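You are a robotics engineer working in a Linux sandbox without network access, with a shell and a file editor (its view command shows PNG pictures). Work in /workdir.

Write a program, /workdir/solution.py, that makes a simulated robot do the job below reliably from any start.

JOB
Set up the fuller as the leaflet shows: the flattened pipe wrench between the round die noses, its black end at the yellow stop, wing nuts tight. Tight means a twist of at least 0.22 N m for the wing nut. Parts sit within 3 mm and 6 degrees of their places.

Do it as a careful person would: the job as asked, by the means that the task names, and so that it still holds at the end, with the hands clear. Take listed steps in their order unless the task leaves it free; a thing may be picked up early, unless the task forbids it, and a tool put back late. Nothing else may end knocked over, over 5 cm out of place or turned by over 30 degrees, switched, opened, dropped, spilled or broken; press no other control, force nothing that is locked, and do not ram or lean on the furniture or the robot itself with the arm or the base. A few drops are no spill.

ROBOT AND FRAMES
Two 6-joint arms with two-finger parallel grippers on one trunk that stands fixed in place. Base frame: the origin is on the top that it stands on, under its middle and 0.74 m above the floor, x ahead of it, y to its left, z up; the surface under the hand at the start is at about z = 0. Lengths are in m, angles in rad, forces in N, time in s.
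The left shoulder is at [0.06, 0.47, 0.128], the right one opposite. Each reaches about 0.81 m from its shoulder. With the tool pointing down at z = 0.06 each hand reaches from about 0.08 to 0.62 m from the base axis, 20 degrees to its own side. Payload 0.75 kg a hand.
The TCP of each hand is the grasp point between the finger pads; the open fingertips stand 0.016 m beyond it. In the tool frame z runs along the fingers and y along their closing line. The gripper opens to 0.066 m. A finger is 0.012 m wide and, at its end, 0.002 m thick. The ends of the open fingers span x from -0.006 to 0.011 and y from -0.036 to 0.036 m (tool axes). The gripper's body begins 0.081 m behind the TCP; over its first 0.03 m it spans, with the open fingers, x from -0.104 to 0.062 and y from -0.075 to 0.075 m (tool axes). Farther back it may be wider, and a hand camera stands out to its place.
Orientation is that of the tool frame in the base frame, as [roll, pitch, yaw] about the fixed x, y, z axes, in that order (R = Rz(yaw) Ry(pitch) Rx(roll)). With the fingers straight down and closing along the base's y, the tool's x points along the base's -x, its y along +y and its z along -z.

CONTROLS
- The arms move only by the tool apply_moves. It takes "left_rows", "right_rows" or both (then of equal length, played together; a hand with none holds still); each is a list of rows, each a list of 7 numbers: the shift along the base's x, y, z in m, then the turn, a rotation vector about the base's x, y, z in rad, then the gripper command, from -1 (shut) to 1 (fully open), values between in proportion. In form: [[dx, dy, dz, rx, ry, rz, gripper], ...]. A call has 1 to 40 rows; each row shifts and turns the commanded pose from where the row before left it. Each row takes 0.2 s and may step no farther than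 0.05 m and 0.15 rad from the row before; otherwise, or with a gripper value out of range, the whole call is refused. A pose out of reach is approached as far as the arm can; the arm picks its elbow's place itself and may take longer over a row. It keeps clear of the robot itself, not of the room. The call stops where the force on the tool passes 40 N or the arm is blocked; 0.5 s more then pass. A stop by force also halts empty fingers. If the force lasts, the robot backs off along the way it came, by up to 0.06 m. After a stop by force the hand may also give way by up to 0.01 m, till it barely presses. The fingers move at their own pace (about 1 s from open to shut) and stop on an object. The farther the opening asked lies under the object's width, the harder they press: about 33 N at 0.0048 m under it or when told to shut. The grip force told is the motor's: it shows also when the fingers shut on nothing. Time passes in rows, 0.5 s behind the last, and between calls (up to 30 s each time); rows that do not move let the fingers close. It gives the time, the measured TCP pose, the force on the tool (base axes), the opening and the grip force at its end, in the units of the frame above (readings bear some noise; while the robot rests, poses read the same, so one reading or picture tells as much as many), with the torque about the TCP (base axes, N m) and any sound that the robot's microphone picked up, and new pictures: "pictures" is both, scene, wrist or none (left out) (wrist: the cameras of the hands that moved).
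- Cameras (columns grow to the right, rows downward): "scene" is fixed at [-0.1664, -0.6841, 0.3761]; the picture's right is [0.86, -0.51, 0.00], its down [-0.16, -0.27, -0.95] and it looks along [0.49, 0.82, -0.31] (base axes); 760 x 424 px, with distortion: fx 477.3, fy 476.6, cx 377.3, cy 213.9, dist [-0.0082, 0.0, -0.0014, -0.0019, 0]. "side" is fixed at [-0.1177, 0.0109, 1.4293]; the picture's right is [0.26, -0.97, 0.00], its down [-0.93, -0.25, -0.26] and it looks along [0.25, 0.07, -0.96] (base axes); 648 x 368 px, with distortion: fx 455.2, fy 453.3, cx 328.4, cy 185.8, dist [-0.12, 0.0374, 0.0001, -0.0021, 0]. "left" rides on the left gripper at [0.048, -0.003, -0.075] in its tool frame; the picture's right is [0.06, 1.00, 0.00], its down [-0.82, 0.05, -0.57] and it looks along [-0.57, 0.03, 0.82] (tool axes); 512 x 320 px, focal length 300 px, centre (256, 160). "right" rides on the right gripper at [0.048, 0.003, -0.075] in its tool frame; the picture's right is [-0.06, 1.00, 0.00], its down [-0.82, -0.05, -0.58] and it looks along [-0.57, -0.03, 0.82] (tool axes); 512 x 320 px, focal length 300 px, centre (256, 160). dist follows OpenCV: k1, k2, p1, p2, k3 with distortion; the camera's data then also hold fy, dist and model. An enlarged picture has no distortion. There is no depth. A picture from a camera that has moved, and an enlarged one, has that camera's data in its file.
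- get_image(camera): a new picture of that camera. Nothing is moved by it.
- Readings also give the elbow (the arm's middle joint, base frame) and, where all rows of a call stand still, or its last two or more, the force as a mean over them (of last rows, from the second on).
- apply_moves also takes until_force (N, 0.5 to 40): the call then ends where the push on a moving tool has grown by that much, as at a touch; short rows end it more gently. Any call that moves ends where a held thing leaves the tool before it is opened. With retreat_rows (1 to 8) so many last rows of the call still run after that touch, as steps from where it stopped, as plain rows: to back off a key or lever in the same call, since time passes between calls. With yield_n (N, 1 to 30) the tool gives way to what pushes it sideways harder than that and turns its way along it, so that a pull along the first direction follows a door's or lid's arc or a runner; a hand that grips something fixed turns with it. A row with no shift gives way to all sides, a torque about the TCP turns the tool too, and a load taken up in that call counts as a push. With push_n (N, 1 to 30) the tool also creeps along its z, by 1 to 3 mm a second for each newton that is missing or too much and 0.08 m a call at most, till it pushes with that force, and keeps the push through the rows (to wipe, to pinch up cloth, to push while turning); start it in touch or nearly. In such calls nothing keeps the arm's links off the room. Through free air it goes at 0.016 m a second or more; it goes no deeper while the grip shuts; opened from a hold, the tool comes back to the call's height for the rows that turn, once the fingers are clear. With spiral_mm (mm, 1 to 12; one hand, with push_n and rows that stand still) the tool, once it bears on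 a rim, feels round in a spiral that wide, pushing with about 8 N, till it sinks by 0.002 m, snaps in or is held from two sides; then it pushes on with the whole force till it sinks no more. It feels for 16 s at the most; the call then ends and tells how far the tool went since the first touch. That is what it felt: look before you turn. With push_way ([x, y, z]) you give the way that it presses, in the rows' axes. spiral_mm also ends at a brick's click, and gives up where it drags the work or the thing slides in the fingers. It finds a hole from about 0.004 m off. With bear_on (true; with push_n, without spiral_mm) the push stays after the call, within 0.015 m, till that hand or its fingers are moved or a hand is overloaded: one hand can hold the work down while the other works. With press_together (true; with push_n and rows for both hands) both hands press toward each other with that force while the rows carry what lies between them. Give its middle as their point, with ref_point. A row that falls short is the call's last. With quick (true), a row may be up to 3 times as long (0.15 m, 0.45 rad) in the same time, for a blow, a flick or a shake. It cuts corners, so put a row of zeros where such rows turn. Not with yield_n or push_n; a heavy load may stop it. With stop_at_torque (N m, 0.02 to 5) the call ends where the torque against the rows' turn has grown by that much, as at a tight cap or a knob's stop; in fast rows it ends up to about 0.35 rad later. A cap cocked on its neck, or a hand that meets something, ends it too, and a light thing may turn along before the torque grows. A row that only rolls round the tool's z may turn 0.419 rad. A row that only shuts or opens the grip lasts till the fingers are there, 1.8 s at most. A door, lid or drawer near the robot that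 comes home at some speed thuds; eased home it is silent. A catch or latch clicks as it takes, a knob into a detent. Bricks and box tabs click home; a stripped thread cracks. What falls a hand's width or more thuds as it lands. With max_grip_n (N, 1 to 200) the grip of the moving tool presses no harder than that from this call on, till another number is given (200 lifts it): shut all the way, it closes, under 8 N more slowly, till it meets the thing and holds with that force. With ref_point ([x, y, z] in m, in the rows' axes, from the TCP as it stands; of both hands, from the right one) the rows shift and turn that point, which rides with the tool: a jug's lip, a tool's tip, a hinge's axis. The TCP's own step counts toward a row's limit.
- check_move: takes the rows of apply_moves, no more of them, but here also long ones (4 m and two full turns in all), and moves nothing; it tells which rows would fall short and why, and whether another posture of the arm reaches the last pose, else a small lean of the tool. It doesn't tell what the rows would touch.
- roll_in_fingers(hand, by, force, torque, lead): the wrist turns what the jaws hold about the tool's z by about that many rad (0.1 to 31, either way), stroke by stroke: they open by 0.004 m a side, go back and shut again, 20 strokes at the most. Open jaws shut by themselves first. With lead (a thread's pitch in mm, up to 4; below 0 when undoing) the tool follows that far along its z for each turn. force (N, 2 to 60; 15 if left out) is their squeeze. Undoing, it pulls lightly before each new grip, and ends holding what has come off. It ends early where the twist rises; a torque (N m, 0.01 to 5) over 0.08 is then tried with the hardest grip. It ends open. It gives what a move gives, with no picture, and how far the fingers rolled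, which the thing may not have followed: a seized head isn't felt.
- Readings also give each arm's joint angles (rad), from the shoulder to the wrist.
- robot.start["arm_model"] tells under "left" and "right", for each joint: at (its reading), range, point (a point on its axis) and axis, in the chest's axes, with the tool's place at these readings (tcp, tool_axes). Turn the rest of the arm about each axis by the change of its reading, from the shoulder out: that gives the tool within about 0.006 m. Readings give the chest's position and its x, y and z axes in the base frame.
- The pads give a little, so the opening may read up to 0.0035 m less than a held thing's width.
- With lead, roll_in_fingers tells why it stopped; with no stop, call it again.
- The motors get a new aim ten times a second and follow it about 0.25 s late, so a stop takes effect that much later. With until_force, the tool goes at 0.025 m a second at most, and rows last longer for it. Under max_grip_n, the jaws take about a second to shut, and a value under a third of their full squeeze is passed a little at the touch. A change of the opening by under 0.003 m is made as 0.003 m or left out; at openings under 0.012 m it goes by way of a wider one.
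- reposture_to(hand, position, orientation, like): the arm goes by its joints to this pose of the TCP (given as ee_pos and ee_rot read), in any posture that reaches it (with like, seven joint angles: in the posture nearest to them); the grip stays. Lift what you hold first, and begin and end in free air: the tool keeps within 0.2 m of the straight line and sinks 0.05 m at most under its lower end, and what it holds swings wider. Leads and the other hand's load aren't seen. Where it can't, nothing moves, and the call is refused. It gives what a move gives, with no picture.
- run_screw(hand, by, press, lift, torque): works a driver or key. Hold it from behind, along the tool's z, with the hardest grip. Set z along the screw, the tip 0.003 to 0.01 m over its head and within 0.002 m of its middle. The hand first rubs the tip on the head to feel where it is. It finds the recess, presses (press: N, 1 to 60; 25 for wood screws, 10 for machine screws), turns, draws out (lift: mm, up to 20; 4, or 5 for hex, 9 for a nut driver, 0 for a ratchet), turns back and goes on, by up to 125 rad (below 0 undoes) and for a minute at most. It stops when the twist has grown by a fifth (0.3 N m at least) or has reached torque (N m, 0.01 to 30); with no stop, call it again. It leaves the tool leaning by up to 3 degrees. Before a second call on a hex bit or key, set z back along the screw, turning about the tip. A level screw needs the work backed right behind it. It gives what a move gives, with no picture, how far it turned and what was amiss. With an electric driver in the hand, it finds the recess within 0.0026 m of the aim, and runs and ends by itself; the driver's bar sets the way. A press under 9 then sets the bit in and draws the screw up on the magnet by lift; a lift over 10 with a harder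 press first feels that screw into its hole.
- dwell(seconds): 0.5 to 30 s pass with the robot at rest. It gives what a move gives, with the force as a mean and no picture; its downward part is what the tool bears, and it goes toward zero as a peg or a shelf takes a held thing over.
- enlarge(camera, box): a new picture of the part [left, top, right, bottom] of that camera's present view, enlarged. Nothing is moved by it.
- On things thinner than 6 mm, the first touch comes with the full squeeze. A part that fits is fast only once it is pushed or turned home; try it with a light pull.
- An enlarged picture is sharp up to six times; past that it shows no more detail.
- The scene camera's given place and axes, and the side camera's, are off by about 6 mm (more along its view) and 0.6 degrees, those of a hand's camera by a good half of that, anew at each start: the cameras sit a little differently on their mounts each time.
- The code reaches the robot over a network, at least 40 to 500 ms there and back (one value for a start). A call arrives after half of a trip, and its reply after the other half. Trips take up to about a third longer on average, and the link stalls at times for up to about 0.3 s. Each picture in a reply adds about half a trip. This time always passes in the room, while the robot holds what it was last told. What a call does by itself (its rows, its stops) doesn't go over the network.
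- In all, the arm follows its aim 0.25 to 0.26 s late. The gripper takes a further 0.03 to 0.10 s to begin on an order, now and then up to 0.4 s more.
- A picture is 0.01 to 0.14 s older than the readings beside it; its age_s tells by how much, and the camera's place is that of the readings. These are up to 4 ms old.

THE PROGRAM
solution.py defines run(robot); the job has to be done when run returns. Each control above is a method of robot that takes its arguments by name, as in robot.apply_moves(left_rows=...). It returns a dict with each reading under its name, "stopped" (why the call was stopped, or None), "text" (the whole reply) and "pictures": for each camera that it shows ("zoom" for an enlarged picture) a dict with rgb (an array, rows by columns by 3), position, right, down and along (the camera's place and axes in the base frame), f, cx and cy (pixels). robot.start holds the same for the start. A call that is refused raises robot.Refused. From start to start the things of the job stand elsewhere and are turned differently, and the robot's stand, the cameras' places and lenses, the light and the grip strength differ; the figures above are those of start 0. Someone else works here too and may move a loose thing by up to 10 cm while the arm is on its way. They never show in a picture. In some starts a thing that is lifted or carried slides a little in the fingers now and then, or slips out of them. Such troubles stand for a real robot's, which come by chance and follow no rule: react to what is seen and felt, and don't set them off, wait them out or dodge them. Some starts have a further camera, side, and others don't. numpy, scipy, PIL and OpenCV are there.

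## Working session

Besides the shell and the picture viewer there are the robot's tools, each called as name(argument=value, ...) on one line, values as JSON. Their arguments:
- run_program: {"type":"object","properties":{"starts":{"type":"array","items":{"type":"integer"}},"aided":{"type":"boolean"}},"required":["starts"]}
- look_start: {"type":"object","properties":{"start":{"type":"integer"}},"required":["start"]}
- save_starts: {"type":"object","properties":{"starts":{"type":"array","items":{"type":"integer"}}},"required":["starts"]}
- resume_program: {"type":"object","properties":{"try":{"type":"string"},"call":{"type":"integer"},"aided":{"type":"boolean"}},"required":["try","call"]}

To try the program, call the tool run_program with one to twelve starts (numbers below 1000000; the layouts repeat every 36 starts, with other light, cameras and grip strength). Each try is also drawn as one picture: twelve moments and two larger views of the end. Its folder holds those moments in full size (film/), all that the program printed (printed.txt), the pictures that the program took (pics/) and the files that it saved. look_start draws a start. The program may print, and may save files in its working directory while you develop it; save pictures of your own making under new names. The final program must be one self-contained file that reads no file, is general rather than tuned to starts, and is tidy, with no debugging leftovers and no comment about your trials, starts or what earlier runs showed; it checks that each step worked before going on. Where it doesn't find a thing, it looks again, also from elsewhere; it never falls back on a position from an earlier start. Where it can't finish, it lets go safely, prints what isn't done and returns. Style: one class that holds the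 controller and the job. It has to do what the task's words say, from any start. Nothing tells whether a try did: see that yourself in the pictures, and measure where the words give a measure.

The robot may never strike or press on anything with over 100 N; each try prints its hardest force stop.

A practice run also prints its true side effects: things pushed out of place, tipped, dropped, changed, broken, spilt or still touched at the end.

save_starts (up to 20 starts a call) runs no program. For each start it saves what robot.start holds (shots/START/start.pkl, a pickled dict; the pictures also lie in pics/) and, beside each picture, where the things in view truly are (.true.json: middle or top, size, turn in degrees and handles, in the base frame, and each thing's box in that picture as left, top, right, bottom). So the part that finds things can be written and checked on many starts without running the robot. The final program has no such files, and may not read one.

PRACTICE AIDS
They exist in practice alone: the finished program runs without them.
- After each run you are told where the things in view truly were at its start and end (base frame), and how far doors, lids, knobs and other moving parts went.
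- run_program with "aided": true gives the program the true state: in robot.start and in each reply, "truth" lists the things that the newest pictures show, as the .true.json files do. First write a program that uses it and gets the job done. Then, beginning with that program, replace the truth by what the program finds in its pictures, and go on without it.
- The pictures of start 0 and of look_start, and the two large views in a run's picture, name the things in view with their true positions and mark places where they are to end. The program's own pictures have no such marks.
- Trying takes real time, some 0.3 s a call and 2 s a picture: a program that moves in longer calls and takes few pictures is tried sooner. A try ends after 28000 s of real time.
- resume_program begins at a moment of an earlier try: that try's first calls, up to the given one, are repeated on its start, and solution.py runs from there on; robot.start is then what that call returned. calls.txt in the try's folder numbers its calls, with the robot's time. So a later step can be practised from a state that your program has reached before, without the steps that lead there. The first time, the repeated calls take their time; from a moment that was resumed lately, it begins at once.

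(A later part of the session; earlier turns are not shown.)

```bash
cd /workdir && ls -la . src dev && wc -l src/*.py && cat src/a_geometry.py src/b_models.py
```

```text
.:
total 44
drwxr-xr-x  8 agent agent  4096 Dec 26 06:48 .
drwxr-xr-x 22 root  root   4096 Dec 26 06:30 ..
drwxr-xr-x  2 agent agent  4096 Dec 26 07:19 dev
drwxr-xr-x  2 agent agent  4096 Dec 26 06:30 pics
drwxr-xr-x 28 agent agent  4096 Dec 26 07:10 runs
drwxr-xr-x 38 agent agent  4096 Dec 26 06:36 shots
-rw-r--r--  1 agent agent 11173 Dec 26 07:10 solution.py
drwxr-xr-x  2 agent agent  4096 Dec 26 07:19 src
drwxr-xr-x  3 agent agent  4096 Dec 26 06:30 start0

dev:
total 80
drwxr-xr-x 2 agent agent 4096 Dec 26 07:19 .
drwxr-xr-x 8 agent agent 4096 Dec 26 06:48 ..
-rw-r--r-- 1 agent agent 1472 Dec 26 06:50 P.json
-rw-r--r-- 1 agent agent 1478 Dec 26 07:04 basefit.py
-rw-r--r-- 1 agent agent 6026 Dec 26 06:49 calib.py
-rw-r--r-- 1 agent agent 1432 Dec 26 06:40 e1.py
-rw-r--r-- 1 agent agent 1097 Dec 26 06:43 e2.py
-rw-r--r-- 1 agent agent 1256 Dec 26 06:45 e3.py
-rw-r--r-- 1 agent agent 1964 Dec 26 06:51 e4.py
-rw-r--r-- 1 agent agent 2379 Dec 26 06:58 e5.py
-rw-r--r-- 1 agent agent 1864 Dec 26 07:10 e6.py
-rw-r--r-- 1 agent agent 1931 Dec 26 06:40 exp_base.py
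-rw-r--r-- 1 agent agent 1546 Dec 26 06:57 fing.pkl
-rw-r--r-- 1 agent agent 2697 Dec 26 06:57 fing.py
-rw-r--r-- 1 agent agent  998 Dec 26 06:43 kin.py
-rw-r--r-- 1 agent agent 3466 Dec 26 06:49 models0.py
-rw-r--r-- 1 agent agent 1322 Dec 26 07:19 t_find.py
-rw-r--r-- 1 agent agent  778 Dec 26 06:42 util.py
-rw-r--r-- 1 agent agent 2896 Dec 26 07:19 v.py

src:
total 64
drwxr-xr-x 2 agent agent  4096 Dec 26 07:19 .
drwxr-xr-x 8 agent agent  4096 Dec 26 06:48 ..
-rw-r--r-- 1 agent agent  6783 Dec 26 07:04 a_geometry.py
-rw-r--r-- 1 agent agent  4719 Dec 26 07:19 b_models.py
-rw-r--r-- 1 agent agent 14812 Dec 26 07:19 c_vision.py
-rw-r--r-- 1 agent agent  2526 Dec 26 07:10 d_arm.py
-rw-r--r-- 1 agent agent  2392 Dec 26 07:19 e_parts.py
-rw-r--r-- 1 agent agent  5425 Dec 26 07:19 f_core.py
-rw-r--r-- 1 agent agent  6736 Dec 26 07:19 g_find.py
  168 src/a_geometry.py
   86 src/b_models.py
  251 src/c_vision.py
   52 src/d_arm.py
   33 src/e_parts.py
   98 src/f_core.py
  110 src/g_find.py
  798 total
import itertools
from types import SimpleNamespace as Record

import cv2
import numpy as np
from scipy.spatial import ConvexHull
from scipy.spatial.transform import Rotation

MM = 0.001
DEG = np.pi / 180
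X, Y, Z = np.eye(3)


# ---------------------------------------------------------------- poses (4 x 4 matrices)

def turn(vector):
    return cv2.Rodrigues(np.asarray(vector, float))[0]


def turn_vector(matrix):
    return Rotation.from_matrix(matrix).as_rotvec()


def pose(place=(0, 0, 0), axes=None):
    result = np.eye(4)
    result[:3, 3] = place
    if axes is not None:
        result[:3, :3] = axes
    return result


def spun(vector):
    return pose(axes=turn(vector))


def inverse(frame):
    return pose(-frame[:3, :3].T @ frame[:3, 3], frame[:3, :3].T)


def carry(frame, points):
    return np.asarray(points) @ frame[:3, :3].T + frame[:3, 3]


def nudged(frame, step):
    """The frame shifted by step[:3] and turned about its own origin by step[3:]."""
    step = np.r_[step, np.zeros(6 - len(step))]
    return pose(frame[:3, 3] + step[:3], turn(step[3:]) @ frame[:3, :3])


def gap(start, end):
    """The step that nudges start onto end."""
    return np.r_[end[:3, 3] - start[:3, 3], turn_vector(end[:3, :3] @ start[:3, :3].T)]


def skew(vector):
    return np.cross(np.eye(3), vector)


def length(vector):
    return float(np.linalg.norm(vector))


def unit(vectors):
    return vectors / (np.linalg.norm(vectors, axis=-1, keepdims=True) + 1e-12)


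# ---------------------------------------------------------------- shapes built of convex solids

def solid(points_mm, paint):
    points = np.asarray(points_mm, float) * MM
    hull = ConvexHull(points)
    _, first, face_of = np.unique(hull.equations.round(6) + 0.0, axis=0, return_index=True, return_inverse=True)
    return Record(points=points, hull=hull, planes=hull.equations[first], face_of=face_of.ravel(), paint=paint)


def block(xs, ys, zs, paint):
    return solid(list(itertools.product(xs, ys, zs)), paint)


def circle(radius, sides=32):
    angles = np.arange(sides) * 2 * np.pi / sides
    return radius * np.c_[np.cos(angles), np.sin(angles)]


def post(x, y, rings, paint, sides=32):
    """An upright round solid through rings of (radius, height)."""
    return solid([(x + u, y + v, z) for radius, z in rings for u, v in circle(radius, sides)], paint)


def collar(x, inner, outer, zs, paint):
    """Four walls round a rectangular opening; inner and outer are half sizes."""
    walls = [block((x + s * inner[0], x + s * outer[0]), (-outer[1], outer[1]), zs, paint) for s in (1, -1)]
    return walls + [block((x - inner[0], x + inner[0]), (s * inner[1], s * outer[1]), zs, paint) for s in (1, -1)]


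def depth_in(piece, points):
    return -(points @ piece.planes[:, :3].T + piece.planes[:, 3]).max(axis=1)


def covered(solids, points):
    return np.any([depth_in(piece, points) > 0 for piece in solids] + [np.zeros(len(points), bool)], axis=0)


def edge_samples(piece, others, spacing):
    """Rows of point, direction and the two face normals, along those edges of a solid that show."""
    rows = []
    for facet, corners in enumerate(piece.hull.simplices):
        for corner, neighbour in enumerate(piece.hull.neighbors[facet]):
            one, two = piece.face_of[facet], piece.face_of[neighbour]
            if one < two:
                a, b = piece.points[np.delete(corners, corner)]
                count = int(length(b - a) / spacing + 0.4321) or 1
                for share in (np.arange(count) + 0.5) / count:
                    rows.append(np.r_[a + share * (b - a), unit(b - a), piece.planes[one, :3], piece.planes[two, :3]])
    rows = np.array(rows)
    points, normals, hair = rows[:, :3], (rows[:, 6:9], rows[:, 9:]), 0.03 * MM
    alike = [other for other in others if other.paint == piece.paint]
    shows = np.zeros(len(rows), bool)
    for normal, other in (normals, normals[::-1]):
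        outward = unit(other - normal * (other * normal).sum(axis=1, keepdims=True))
        bare = ~covered(others, points + hair * (normal - 3 * outward))
        flush = covered(alike, points + hair * (3 * outward - normal)) & ~covered(others, points + hair * (3 * outward + normal))
        shows |= bare & ~flush
    return rows[shows]


def face_samples(piece, others, spacing):
    """Rows of point and normal, spread evenly over the bare faces of a solid."""
    corners = piece.points[piece.hull.simplices]
    areas = np.linalg.norm(np.cross(corners[:, 1] - corners[:, 0], corners[:, 2] - corners[:, 0]), axis=1) / 2
    count = int(areas.sum() / spacing ** 2) + 4
    facets = np.searchsorted(np.cumsum(areas), (np.arange(count) + 0.5) / count * areas.sum())
    u, v = np.sqrt(np.arange(1, count + 1) * 0.7548777 % 1), np.arange(1, count + 1) * 0.5698403 % 1
    points = np.einsum("nk,nkd->nd", np.c_[1 - u, u * (1 - v), u * v], corners[facets])
    normals = piece.hull.equations[facets, :3]
    return np.c_[points, normals][~covered(others, points + 0.03 * MM * normals)]


def shape(solids, bores=(), spacing=2.0):
    """A thing's model. Bores are the mouths of round holes: (x, y, z, radius, 1 if facing up or else -1)."""
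    spacing *= MM
    edges, faces = [], []
    for piece in solids:
        others = [other for other in solids if other is not piece]
        edges.append(np.insert(edge_samples(piece, others, spacing), 12, piece.paint, axis=1))
        faces.append(np.insert(face_samples(piece, others, 1.5 * spacing), 6, piece.paint, axis=1))
    faces, ring = np.vstack(faces), np.c_[circle(1, 24), np.zeros(24)]
    for x, y, z, radius, facing in bores:
        centre = np.array([x, y, z]) * MM
        edges.append(np.c_[centre + radius * MM * ring, np.cross(Z, ring), np.tile(facing * Z, (24, 1)), -ring, np.full(24, solids[0].paint)])
        faces = faces[np.linalg.norm(faces[:, :3] - centre, axis=1) > radius * MM]
    edges = np.vstack(edges)
    corners = np.vstack([piece.points for piece in solids])
    return Record(solids=solids, edges=edges, smooth=(edges[:, 6:9] * edges[:, 9:12]).sum(axis=1) > 0.9, faces=faces,
                  corners=corners[ConvexHull(corners).vertices], middle=faces[:, :3].mean(axis=0), spacing=spacing)


def hidden(solids, points, eye):
    """Which points have one of the solids between them and the eye."""
    result = np.zeros(len(points), bool)
    for piece in solids:
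        near = points @ piece.planes[:, :3].T + piece.planes[:, 3] + 0.05 * MM
        far = piece.planes[:, :3] @ eye + piece.planes[:, 3] + 0.05 * MM
        share = near / np.where(near == far, 1e-12, near - far)
        enter = np.where(near > 0, np.where(far > 0, 2, share), 0).max(axis=1)
        leave = np.where((near <= 0) & (far > 0), share, 1).min(axis=1)
        result |= enter < leave
    return result


# ---------------------------------------------------------------- the things, in mm, upright on z = 0

BLUE, YELLOW, GREEN, RED, BRASS, BLACK, STEEL, WOOD, PAPER = range(9)
BOTH = (1, -1)
STUD_Y, FRONT_POCKET_X = 75, -100
LEAFLET_PROFILE, LEAFLET_HALF_WIDTH = [(-96, 0), (37, 265), (96, 0)], 210


def base_shape():
    solids = [block((-34.4, 59.4), (-124.7, 124.7), (0, 12), BLUE), block((-127.2, -34.4), (-35, 35), (0, 12), BLUE),
              block((46.5, 55.3), (-21.7, 21.7), (12, 60.7), YELLOW)]
    solids += collar(0, (7.6, 22.6), (15.7, 30.7), (12, 24.2), BLUE)
    solids += collar(FRONT_POCKET_X, (12.6, 16.6), (18.7, 22.7), (12, 24.2), BLUE)
    for side in BOTH:
        solids += [post(0, side * STUD_Y, [(6, 12), (6, 77.2)], STEEL, 16), post(0, side * STUD_Y, [(4.7, 77.2), (4.7, 92.3)], STEEL, 16)]
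        solids += [post(x, side * 110, [(6.3, 12), (6.3, 16.2)], STEEL, 6) for x in (-20, 44.8)]
    return shape(solids, spacing=4)


def rack_shape(round_dies=()):
    """The rack with its two flat dies, and with those round ones that are given with their poses."""
    solids = [block((-54.7, 54.7), (-75, 75), (0, 16.8), WOOD)]
    solids += [solid(carry(frame, model.solids[0].points) / MM, BLACK) for model, frame in round_dies]
    solids += [block((-12, 12), (75 * side, 97 * side), (0, 3), BLACK) for side in BOTH]
    solids += [block((28, 42), (18, 62), (16.8, 68), STEEL), block((-42, -28), (-62, -18), (16.8, 38), STEEL)]
    return shape(solids, spacing=4)


def die_shape(height, nose_up):
    profile = [(7, 0), (-7, 0)] + [(7 * np.cos(a), height - 7 + 7 * np.sin(a)) for a in np.linspace(0, np.pi, 11)]
    return shape([solid([(x, 22 * side, z if nose_up else height - z) for x, z in profile for side in BOTH], BLACK)])


def rest_shape():
    solids = [block((-12, 12), (-16, 16), (0, 14), GREEN), block((-6.8, 6.8), (-7.8, 7.8), (14, 26.3), GREEN),
              block((-7, 7), (-21, 21), (26.3, 34), GREEN)]
    ear = [(13.5, 34), (21, 34), (21, 46), (17, 46), (13.5, 41)]
    return shape(solids + [solid([(x, side * y, z) for x in (7, -7) for y, z in ear], GREEN) for side in BOTH])


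def wrench_shape():
    """The black end points to -x and the loop to +y."""
    def stretch(sections, paint):
        return solid([(x, side * half, z) for x, half, zs in sections for side in BOTH for z in zs], paint)
    solids = [stretch([(-108.5, 15, (0, 4.5)), (-29, 15, (0, 4.5))], BLACK), stretch([(-29, 15, (0, 4.5)), (17, 11.7, (0, 14))], BLACK),
              block((17, 59), (-12, 12), (0, 14), RED), block((59, 100), (-13, 13), (0, 16), RED),
              block((100, 109), (-13, 13), (0, 16), STEEL), block((66, 74), (13, 35), (0, 16), RED),
              block((88, 96), (13, 35), (0, 16), RED), block((74, 88), (30, 35), (0, 16), RED)]
    return shape(solids, spacing=3)


def sleeve_shape():
    return shape([post(0, 0, [(11, 0), (11, 54)], STEEL)], [(0, 0, 54, 6.6, 1), (0, 0, 0, 6.6, -1)])


def guide_shape():
    solids = collar(0, (7.6, 22.6), (17, 90), (0, 12), BLUE) + collar(0, (7.6, 22.6), (12.8, 27.8), (12, 26), BLUE)
    return shape(solids, [(0, side * STUD_Y, z, 6.6, facing) for side in BOTH for z, facing in ((12, 1), (0, -1))], spacing=3)


def nut_shape():
    wing = [(7.3, 1.8), (16, 5.9), (22, 14), (21.9, 20), (19, 24), (14, 24), (7.5, 12.3)]
    wings = [solid([(side * x, y, z) for x, z in wing for y in (2.2, -2.2)], BRASS) for side in BOTH]
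    return shape([post(0, 0, [(10.2, 0), (10.2, 11.7)], BRASS)] + wings, [(0, 0, 11.7, 5.5, 1), (0, 0, 0, 5.5, -1)], spacing=1.5)


def leaflet_shape():
    return shape([solid([(x, side * LEAFLET_HALF_WIDTH, z) for x, z in LEAFLET_PROFILE for side in BOTH], PAPER)], spacing=9)


def robot_shape():
    """The feet of both arms, and the mast that leans back between them."""
    solids = [post(50, 470 * side, [(105, 0), (105, 22), (70, 80)], BLACK, 12) for side in BOTH]
    mast = [(x + u, v, z) for x, z in ((0, 50), (-190, 500)) for u, v in circle(28, 8)]
    return shape(solids + [post(0, 0, [(50, 0), (50, 35), (38, 80)], BLACK, 12), solid(mast, BLACK)], spacing=9)


# A finger in the tool frame, on the +y side of a shut gripper: its tapering body and the knuckle above it.
FINGER = [np.array([(8.6, 0, 16), (8.6, 2, 16), (-1.2, 0, 16), (-1.2, 2, 16),
                    (21.5, 6.3, -48), (21.5, 29.8, -48), (-24.6, 6.3, -48), (-24.6, 29.8, -48)]) * MM,
          np.array(list(itertools.product((4, 27.3), (5.5, 36), (-47, -56)))) * MM]
# The three straight edges that make its outline in the hand camera's picture.
FINGER_LINES = np.array([[(8.64, 1.9, 16), (17.9, 21.9, -30)], [(-1.19, -0.09, 16), (8.64, -0.09, 16)],
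                         [(-17.97, 4.6, -30), (-1.19, -0.09, 16)]]) * MM
```

```bash
cd /workdir && cat src/c_vision.py src/d_arm.py
```

```text
# ---------------------------------------------------------------- pictures

# Each paint against the table's colour: mean and spread of warmth, greenness and lightness (logarithms).
PAINTS = {BLUE: ((-0.66, -0.06, -0.45), (0.11, 0.04, 0.3)), YELLOW: ((0.4, 0.15, -0.25), (0.14, 0.06, 0.3)),
          GREEN: ((-0.3, 0.17, -0.48), (0.1, 0.06, 0.3)), RED: ((0.24, -0.3, -0.45), (0.16, 0.08, 0.3)),
          BRASS: ((0.38, 0.09, -0.25), (0.11, 0.055, 0.35)), BLACK: ((-0.31, -0.06, -0.68), (0.1, 0.04, 0.2)),
          STEEL: ((-0.29, -0.04, -0.18), (0.1, 0.035, 0.25)), WOOD: ((0.11, -0.035, -0.38), (0.06, 0.03, 0.2)),
          PAPER: ((-0.3, -0.03, 0.25), (0.08, 0.035, 0.2))}


def camera_of(picture):
    u, _, v = np.linalg.svd(np.c_[picture["right"], picture["down"], picture["along"]])
    return pose(picture["position"], u @ v)


def project(view, points):
    """Pixels of points that are given in the camera's frame."""
    return points[..., :2] / np.maximum(points[..., 2:], 0.005) * view.focal + view.centre


def rays(view, pixels):
    return np.c_[(pixels - view.centre) / view.focal, np.ones(len(pixels))] @ view.frame[:3, :3].T


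def on_level(view, pixels, height):
    """Where the pixels' rays meet a level plane."""
    ways = rays(view, pixels)
    return view.frame[:3, 3] + ways * (height - view.frame[2, 3]) / np.minimum(ways[:, 2:], -0.02)


def sample(image, pixels):
    flat = pixels.reshape(-1, 2).astype(np.float32)
    padded = np.pad(flat, ((0, 1024 - len(flat) % 1024), (0, 0))).reshape(-1, 1024, 2)
    values = cv2.remap(image, padded, None, cv2.INTER_LINEAR).reshape(-1, *image.shape[2:])
    return values[:len(flat)].reshape(*pixels.shape[:-1], *image.shape[2:])


def finger_points(points, side, width):
    return (points + Y * width / 2) * (1, side, 1)


def make_view(picture, frame, mount, width, table):
    """A hand camera's picture, prepared for fitting. Mount is the camera's pose in the tool frame."""
    rgb = cv2.GaussianBlur(picture["rgb"].astype(np.float32), (0, 0), 0.8) / np.float32(table)
    view = Record(rgb=rgb, focal=picture["f"], centre=np.array([picture["cx"], picture["cy"]]) - 0.5, frame=frame, blurred={})
    free = np.ones(rgb.shape[:2], np.uint8)
    for side, points in itertools.product(BOTH, FINGER):
        pixels = project(view, carry(inverse(mount), finger_points(points, side, width)))
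        cv2.fillConvexPoly(free, cv2.convexHull(pixels.round().astype(np.int32)), 0)
    view.free = cv2.erode(free, np.ones((5, 5), np.uint8), borderValue=0).astype(np.float32)
    red, green, blue = np.moveaxis(np.log(rgb + 0.01), 2, 0)
    view.tones = np.dstack([red - blue, green - (red + blue) / 2, (red + green + blue) / 3])
    view.likeness = {paint: 1 / (1 + ((((view.tones - np.float32(mean)) / np.float32(spread)) ** 2).sum(axis=2) / 4) ** 3)
                     for paint, (mean, spread) in PAINTS.items()}
    return view


def likeness(view, pixels, paints):
    """How well the picture matches each row's paint at that row's pixels."""
    result = np.zeros(pixels.shape[:-1], np.float32)
    for paint in np.unique(paints).astype(int):
        result[paints == paint] = sample(view.likeness[paint], pixels[paints == paint])
    return result


def unhidden(view, model, frame, points, others):
    """Which of a model's points the view shows, with the fingers, the model itself and other things in the way."""
    seen = carry(inverse(view.frame) @ frame, points)
    shown = (seen[:, 2] > 0.02) & (sample(view.free, project(view, seen)) > 0.99)
    for other, place in [(model, frame)] + list(others):
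        into = inverse(place)
        shown[shown] = ~hidden(other.solids, carry(into @ frame, points[shown]), carry(into, view.frame[:3, 3]))
    return shown


def outline(view, model, frame, others=()):
    """The edge samples that a view shows: their points and pixels, outward normals in the picture, and paints."""
    edges = model.edges
    to_eye = carry(inverse(frame), view.frame[:3, 3]) - edges[:, :3]
    first, second = (to_eye * edges[:, 6:9]).sum(axis=1) > 0, (to_eye * edges[:, 9:12]).sum(axis=1) > 0
    keep = np.where(model.smooth, first != second, first | second)
    keep[keep] = unhidden(view, model, frame, edges[keep, :3], others)
    edges, into = edges[keep], inverse(view.frame) @ frame
    pixels, ahead, outside = (project(view, carry(into, edges[:, :3] + 1e-4 * way))
                              for way in (0, edges[:, 3:6], edges[:, 6:9] + edges[:, 9:12]))
    normals = unit(ahead - pixels)[:, ::-1] * (1, -1)
    normals *= np.where((normals * (outside - pixels)).sum(axis=1, keepdims=True) < 0, -1, 1)
    weights = np.clip(np.linalg.norm(ahead - pixels, axis=1) * model.spacing / 1e-4 / 4, 0.05, 1)
    return Record(points=edges[:, :3], pixels=pixels, normals=normals, paints=edges[:, 12], rim=(first != second)[keep], weights=weights)


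def seek(view, line, reach):
    """For each edge sample, the offset (px) along its normal to the likeliest edge in the picture, and the trust in it."""
    steps = np.arange(-reach - 2, reach + 2.01, 0.5)
    pixels = line.pixels[:, None] + steps[:, None] * line.normals[:, None]
    along = line.normals[:, None, ::-1] * (1, -1)
    profile = sum(sample(view.rgb, pixels + shift * along) for shift in (-1.5, 0, 1.5)) / 3
    slope = np.linalg.norm(profile[:, 2:] - profile[:, :-2], axis=2)
    before, peak, after = slope[:, 2:-4], slope[:, 3:-3], slope[:, 4:-2]
    painted = likeness(view, pixels, line.paints)
    inner, outer = painted[:, :-8], painted[:, 8:]
    match = np.where(line.rim[:, None], inner * (1 - 0.6 * outer), 0.7 * np.maximum(inner, outer))
    trust = peak ** 2 / (peak ** 2 + 0.02 ** 2) * (0.2 + 0.8 * match) * (peak >= before) * (peak > after)
    trust *= sample(view.free, pixels[:, 4:-4]) > 0.99
    best = (trust * np.exp(-0.5 * (steps[4:-4] / (0.6 * reach)) ** 2)).argmax(axis=1)
    rows = np.arange(len(best))
    before, peak, after = before[rows, best], peak[rows, best], after[rows, best]
    return steps[4:-4][best] + 0.25 * (before - after) / np.minimum(before - 2 * peak + after, -1e-9), trust[rows, best]


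def pull(view, points, normals, pivot):
    """How far (px) points move along their normals for each part of a step of their thing about the pivot."""
    seen = carry(inverse(view.frame), points)
    slope = (np.c_[normals, -(normals * seen[:, :2]).sum(axis=1) / seen[:, 2]] * view.focal / seen[:, 2:]) @ view.frame[:3, :3].T
    return np.c_[slope, np.cross(points - pivot, slope)]


def spread_of(*sigmas):
    """The information matrix of independent errors."""
    return np.diag(1 / np.hstack(sigmas) ** 2)


def fit(view, model, frame, expected, prior, reaches=(6, 4, 3, 2, 2), others=()):
    """Pull a model from a first pose onto a view's edges, held by the prior to the pose that is expected."""
    seen, support, count = np.zeros((6, 6)), 0.0, 0.0
    for reach in reaches:
        line = outline(view, model, frame, others)
        count = line.weights.sum()
        if count < 3:
            return Record(frame=frame, seen=np.zeros((6, 6)), support=0.0, count=count)
        offsets, trust = seek(view, line, reach)
        slopes = pull(view, carry(frame, line.points), line.normals, frame[:3, 3])
        noise = 1.0 + 0.25 * reach
        step = np.zeros(6)
        for scale in (0.6 * reach, 0.35 * reach, 0.3 * reach):
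            misses = offsets - slopes @ step
            weights = line.weights * trust / (1 + (misses / scale) ** 2) ** 2 / noise ** 2
            seen = slopes.T @ (slopes * weights[:, None])
            step = np.linalg.solve(seen + prior, slopes.T @ (weights * offsets) + prior @ gap(frame, expected))
        frame = nudged(frame, step)
        support = (line.weights * trust * np.exp(-0.5 * (misses / 0.9) ** 2)).sum() / count
    return Record(frame=frame, seen=seen, support=support, count=count)


def coverage(view, model, frame, others=()):
    """The share of a model's shown faces that have their paint, and the share of its front that is shown."""
    to_eye = unit(carry(inverse(frame), view.frame[:3, 3]) - model.faces[:, :3])
    facing = (to_eye * model.faces[:, 3:6]).sum(axis=1)
    faces, facing = model.faces[facing > 0], facing[facing > 0]
    shown = unhidden(view, model, frame, faces[:, :3], others)
    if not shown.any():
        return 0.0, 0.0
    pixels = project(view, carry(inverse(view.frame) @ frame, faces[shown, :3]))
    return np.average(likeness(view, pixels, faces[shown, 6]), weights=facing[shown]), facing[shown].sum() / facing.sum()


def slide(view, model, frame, reach, others=(), count=1):
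    """Scores and poses, best first, that lay the model on the picture when it is shifted across it by up to reach px."""
    line = outline(view, model, frame, others)
    line = Record(**{name: values[::len(line.pixels) // 120 + 1] for name, values in vars(line).items()})
    if len(line.pixels) < 6:
        return []
    level = int(np.clip(np.log2(reach / 6), 0, 3))
    step = 1.25 * 2 ** level
    offsets = step * np.arange(-(reach // step), reach // step + 1)
    shifts = np.dstack(np.meshgrid(offsets, offsets))
    pixels = line.pixels[:, None, None] + shifts
    normals = line.normals[:, None, None] * max(step, 1.6)
    if level not in view.blurred:
        view.blurred[level] = cv2.GaussianBlur(view.rgb, (0, 0), 0.35 * step)
    contrast = np.linalg.norm(np.subtract(*sample(view.blurred[level], np.array([pixels + 0.7 * normals, pixels - 0.7 * normals]))), axis=-1)
    inner, outer = likeness(view, pixels - normals, line.paints), likeness(view, pixels + normals, line.paints)
    match = np.where(line.rim[:, None, None], inner * (1 - 0.6 * outer), 0.7 * np.maximum(inner, outer))
    free = sample(view.free, pixels) * line.weights[:, None, None]
    scores = (free * contrast / (contrast + 0.06) * (0.2 + 0.8 * match)).sum(axis=0) / (free.sum(axis=0) + 0.3 * line.weights.sum())
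    peaks = np.flatnonzero(scores >= cv2.dilate(scores, np.ones((5, 5))))
    depth = carry(inverse(view.frame) @ frame, line.points)[:, 2].mean()
    return [(scores.flat[peak], nudged(frame, view.frame[:3, :2] @ shifts.reshape(-1, 2)[peak] * depth / view.focal))
            for peak in peaks[np.argsort(-scores.ravel()[peaks])[:count]]]


def patches(view, paint, others):
    """The middle and the area (px) of each patch of a paint that none of the known things accounts for."""
    mask = ((view.likeness[paint] > 0.5) & (view.free > 0.5)).astype(np.uint8)
    for model, frame in others:
        for piece in model.solids:
            seen = carry(inverse(view.frame) @ frame, piece.points)
            if seen[:, 2].max() > 0.05:
                corners = cv2.convexHull(np.clip(project(view, seen), -9e3, 9e3).round().astype(np.int32))
                cv2.fillConvexPoly(mask, corners, 0)
                cv2.polylines(mask, [corners], True, 0, 5)
    mask = cv2.morphologyEx(cv2.morphologyEx(mask, cv2.MORPH_CLOSE, np.ones((3, 3))), cv2.MORPH_OPEN, np.ones((3, 3)))
    _, _, stats, middles = cv2.connectedComponentsWithStats(mask)
    return list(zip(middles[1:], stats[1:, cv2.CC_STAT_AREA]))


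def table_colour(pictures):
    pixels = np.vstack([picture["rgb"][:80:2, ::2].reshape(-1, 3) for picture in pictures]).astype(float) + 1
    warmth = np.log(pixels[:, 0] / pixels[:, 2])
    counts, bounds = np.histogram(warmth, np.arange(-0.1, 0.9, 0.01))
    commonest = bounds[np.convolve(counts, np.ones(9), "same").argmax()]
    return np.median(pixels[abs(warmth - commonest) < 0.08], axis=0)


def find_leaflet(views):
    """The pose at which the leaflet's front covers the most paper, and has the least just outside its rim."""
    across, up = (grid.ravel() for grid in np.meshgrid(np.linspace(-1.1, 1.1, 12), np.linspace(-0.1, 1.1, 8)))
    foot, top = np.array(LEAFLET_PROFILE[:2]) * MM
    points = np.c_[foot[0] + up * (top[0] - foot[0]), across * LEAFLET_HALF_WIDTH * MM, up * top[1]]
    inside = (abs(across) < 1) & (up > 0) & (up < 1)
    best, spans = np.array([0.62, 0.0, 0.0]), np.array([0.21, 0.35, 35 * DEG])
    for _ in range(3):
        trials = best + spans * np.array(list(itertools.product(np.linspace(-1, 1, 11), repeat=3)))
        placed = np.array([carry(pose((x, y, 0), turn(Z * yaw)), points) for x, y, yaw in trials])
        scores = np.zeros(len(trials))
        for view in views:
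            pixels = project(view, carry(inverse(view.frame), placed))
            paper = sample(cv2.blur(cv2.dilate(view.likeness[PAPER], np.ones((5, 5))), (13, 13)), pixels)
            scores += (sample(view.free, pixels) * np.where(inside, paper - 0.4, -0.7 * paper)).sum(axis=1)
        best, spans = trials[scores.argmax()], spans / 3.5
    return pose((*best[:2], 0), turn(Z * best[2])) if scores.max() > 5 else None


def fit_mount(pictures, mount, width):
    """The camera's true pose in the tool frame, from the outline of the open fingers in its pictures."""
    grey = cv2.GaussianBlur(np.mean([picture["rgb"].mean(axis=2) for picture in pictures], axis=0).astype(np.float32), (0, 0), 0.7)
    view = Record(focal=pictures[0]["f"], centre=np.array([pictures[0]["cx"], pictures[0]["cy"]]) - 0.5, frame=np.eye(4))
    shares = np.linspace(0.1, 0.9, 12)[:, None]
    lines = [(side, finger_points(a + shares * (b - a), side, width)) for side in BOTH for a, b in FINGER_LINES]
    points, prior = np.vstack([line for _, line in lines]), spread_of([4 * MM] * 3, [0.3 * DEG] * 3)
    tool = inverse(mount)
    for reach in (36, 30, 20, 12, 8, 4, 3, 2):
        pixels = project(view, carry(tool, points))
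        ends = pixels.reshape(len(lines), -1, 2)
        normals = np.repeat(unit(ends[:, -1] - ends[:, 0])[:, ::-1] * (1, -1) * [[side] for side, _ in lines], len(shares), axis=0)
        steps = np.arange(-reach, reach + 0.01, 0.25)
        places = pixels[:, None] + steps[:, None] * normals[:, None]
        profile, inside = sample(grey, places), sample(np.ones_like(grey), places) > 0.99
        rise = np.log((profile[:, 6:] + 1) / (profile[:, :-6] + 1)) * inside[:, 6:] * inside[:, :-6]
        rise = rise if reach > 4 else rise * (profile[:, 6:] + profile[:, :-6])
        offsets, found = steps[3:-3][rise.argmax(axis=1)], rise.max(axis=1) > 0.3 * np.median(rise.max(axis=1))
        slopes, step = pull(view, carry(tool, points), normals, np.zeros(3)), np.zeros(6)
        about_camera = np.r_[np.zeros(3), gap(tool, inverse(mount))[3:]]
        about_camera[:3] = (inverse(mount) @ inverse(tool))[:3, 3]
        for scale in (1.0, 0.4, 0.2, 0.1):
            weights = found / (1 + ((offsets - slopes @ step) / (scale * reach + 0.2)) ** 2) ** 2
            step = np.linalg.solve(slopes.T @ (slopes * weights[:, None]) + prior, slopes.T @ (weights * offsets) + prior @ about_camera)
        tool = pose(step[:3], turn(step[3:])) @ tool
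    return inverse(tool)


# ---------------------------------------------------------------- an arm's geometry

JOINTS = [0, 1, 3, 4, 5, 6]
DOWN = np.diag([-1.0, 1.0, -1.0])


def angle_about(axis, start, end):
    return np.arctan2(axis @ skew(start) @ end, start @ end - (axis @ start) * (axis @ end))


def forward(arm, joints):
    """The tool's pose, and for each joint its axis and a point on it."""
    moved, axes, points = np.eye(4), [], []
    for axis, point, angle in zip(arm.axes, arm.points, joints):
        axes.append(moved[:3, :3] @ axis)
        points.append(carry(moved, point))
        rotation = turn(axis * angle)
        moved = moved @ pose(point - rotation @ point, rotation)
    return moved @ arm.tool, np.array(axes), np.array(points)


def arm_of(model, chest):
    """The arm with all its joints at zero."""
    u, _, v = np.linalg.svd(np.transpose(model["tool_axes"]))
    arm = Record(axes=unit(np.array(model["axis"])[JOINTS]), points=np.array(model["point"])[JOINTS] + chest,
                 tool=pose(np.add(model["tcp"], chest), u @ v))
    tool, axes, points = forward(arm, -np.array(model["at"])[JOINTS])
    return Record(axes=axes, points=points, tool=tool, limits=np.array(model["range"])[JOINTS], wrist=carry(inverse(tool), points[4]))


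def backward(arm, tool):
    """The joint angles, elbow up, that bring the tool to a pose; out of reach the elbow comes out straight."""
    axes, (_, shoulder, elbow, _, wrist, _) = arm.axes, arm.points
    reach = carry(tool, arm.wrist) - shoulder
    waist = angle_about(axes[0], wrist - shoulder, reach)
    upper, lower = elbow - shoulder, wrist - elbow
    cosine = (reach @ reach - upper @ upper - lower @ lower) / (2 * length(upper) * length(lower))
    bend = np.arccos(np.clip(cosine, -1, 1)) - angle_about(axes[2], upper, lower)
    lift = angle_about(axes[1], upper + turn(axes[2] * bend) @ lower, turn(-axes[0] * waist) @ reach)
    rest = turn(-axes[2] * bend) @ turn(-axes[1] * lift) @ turn(-axes[0] * waist) @ tool[:3, :3] @ arm.tool[:3, :3].T
    pointing = rest @ axes[5]
    twist = angle_about(axes[3], skew(axes[4]) @ axes[5], pointing)
    pitch = angle_about(axes[4], axes[5], turn(-axes[3] * twist) @ pointing)
    roll = angle_about(axes[5], axes[4], turn(-axes[4] * pitch) @ turn(-axes[3] * twist) @ rest @ axes[4])
    return np.array([waist, lift, bend, twist, pitch, roll])


def twists(axes, points, at):
    """The step of a frame at a point for a turn about each of the axes."""
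    return np.r_[np.cross(axes, at - points).T, axes.T]
```

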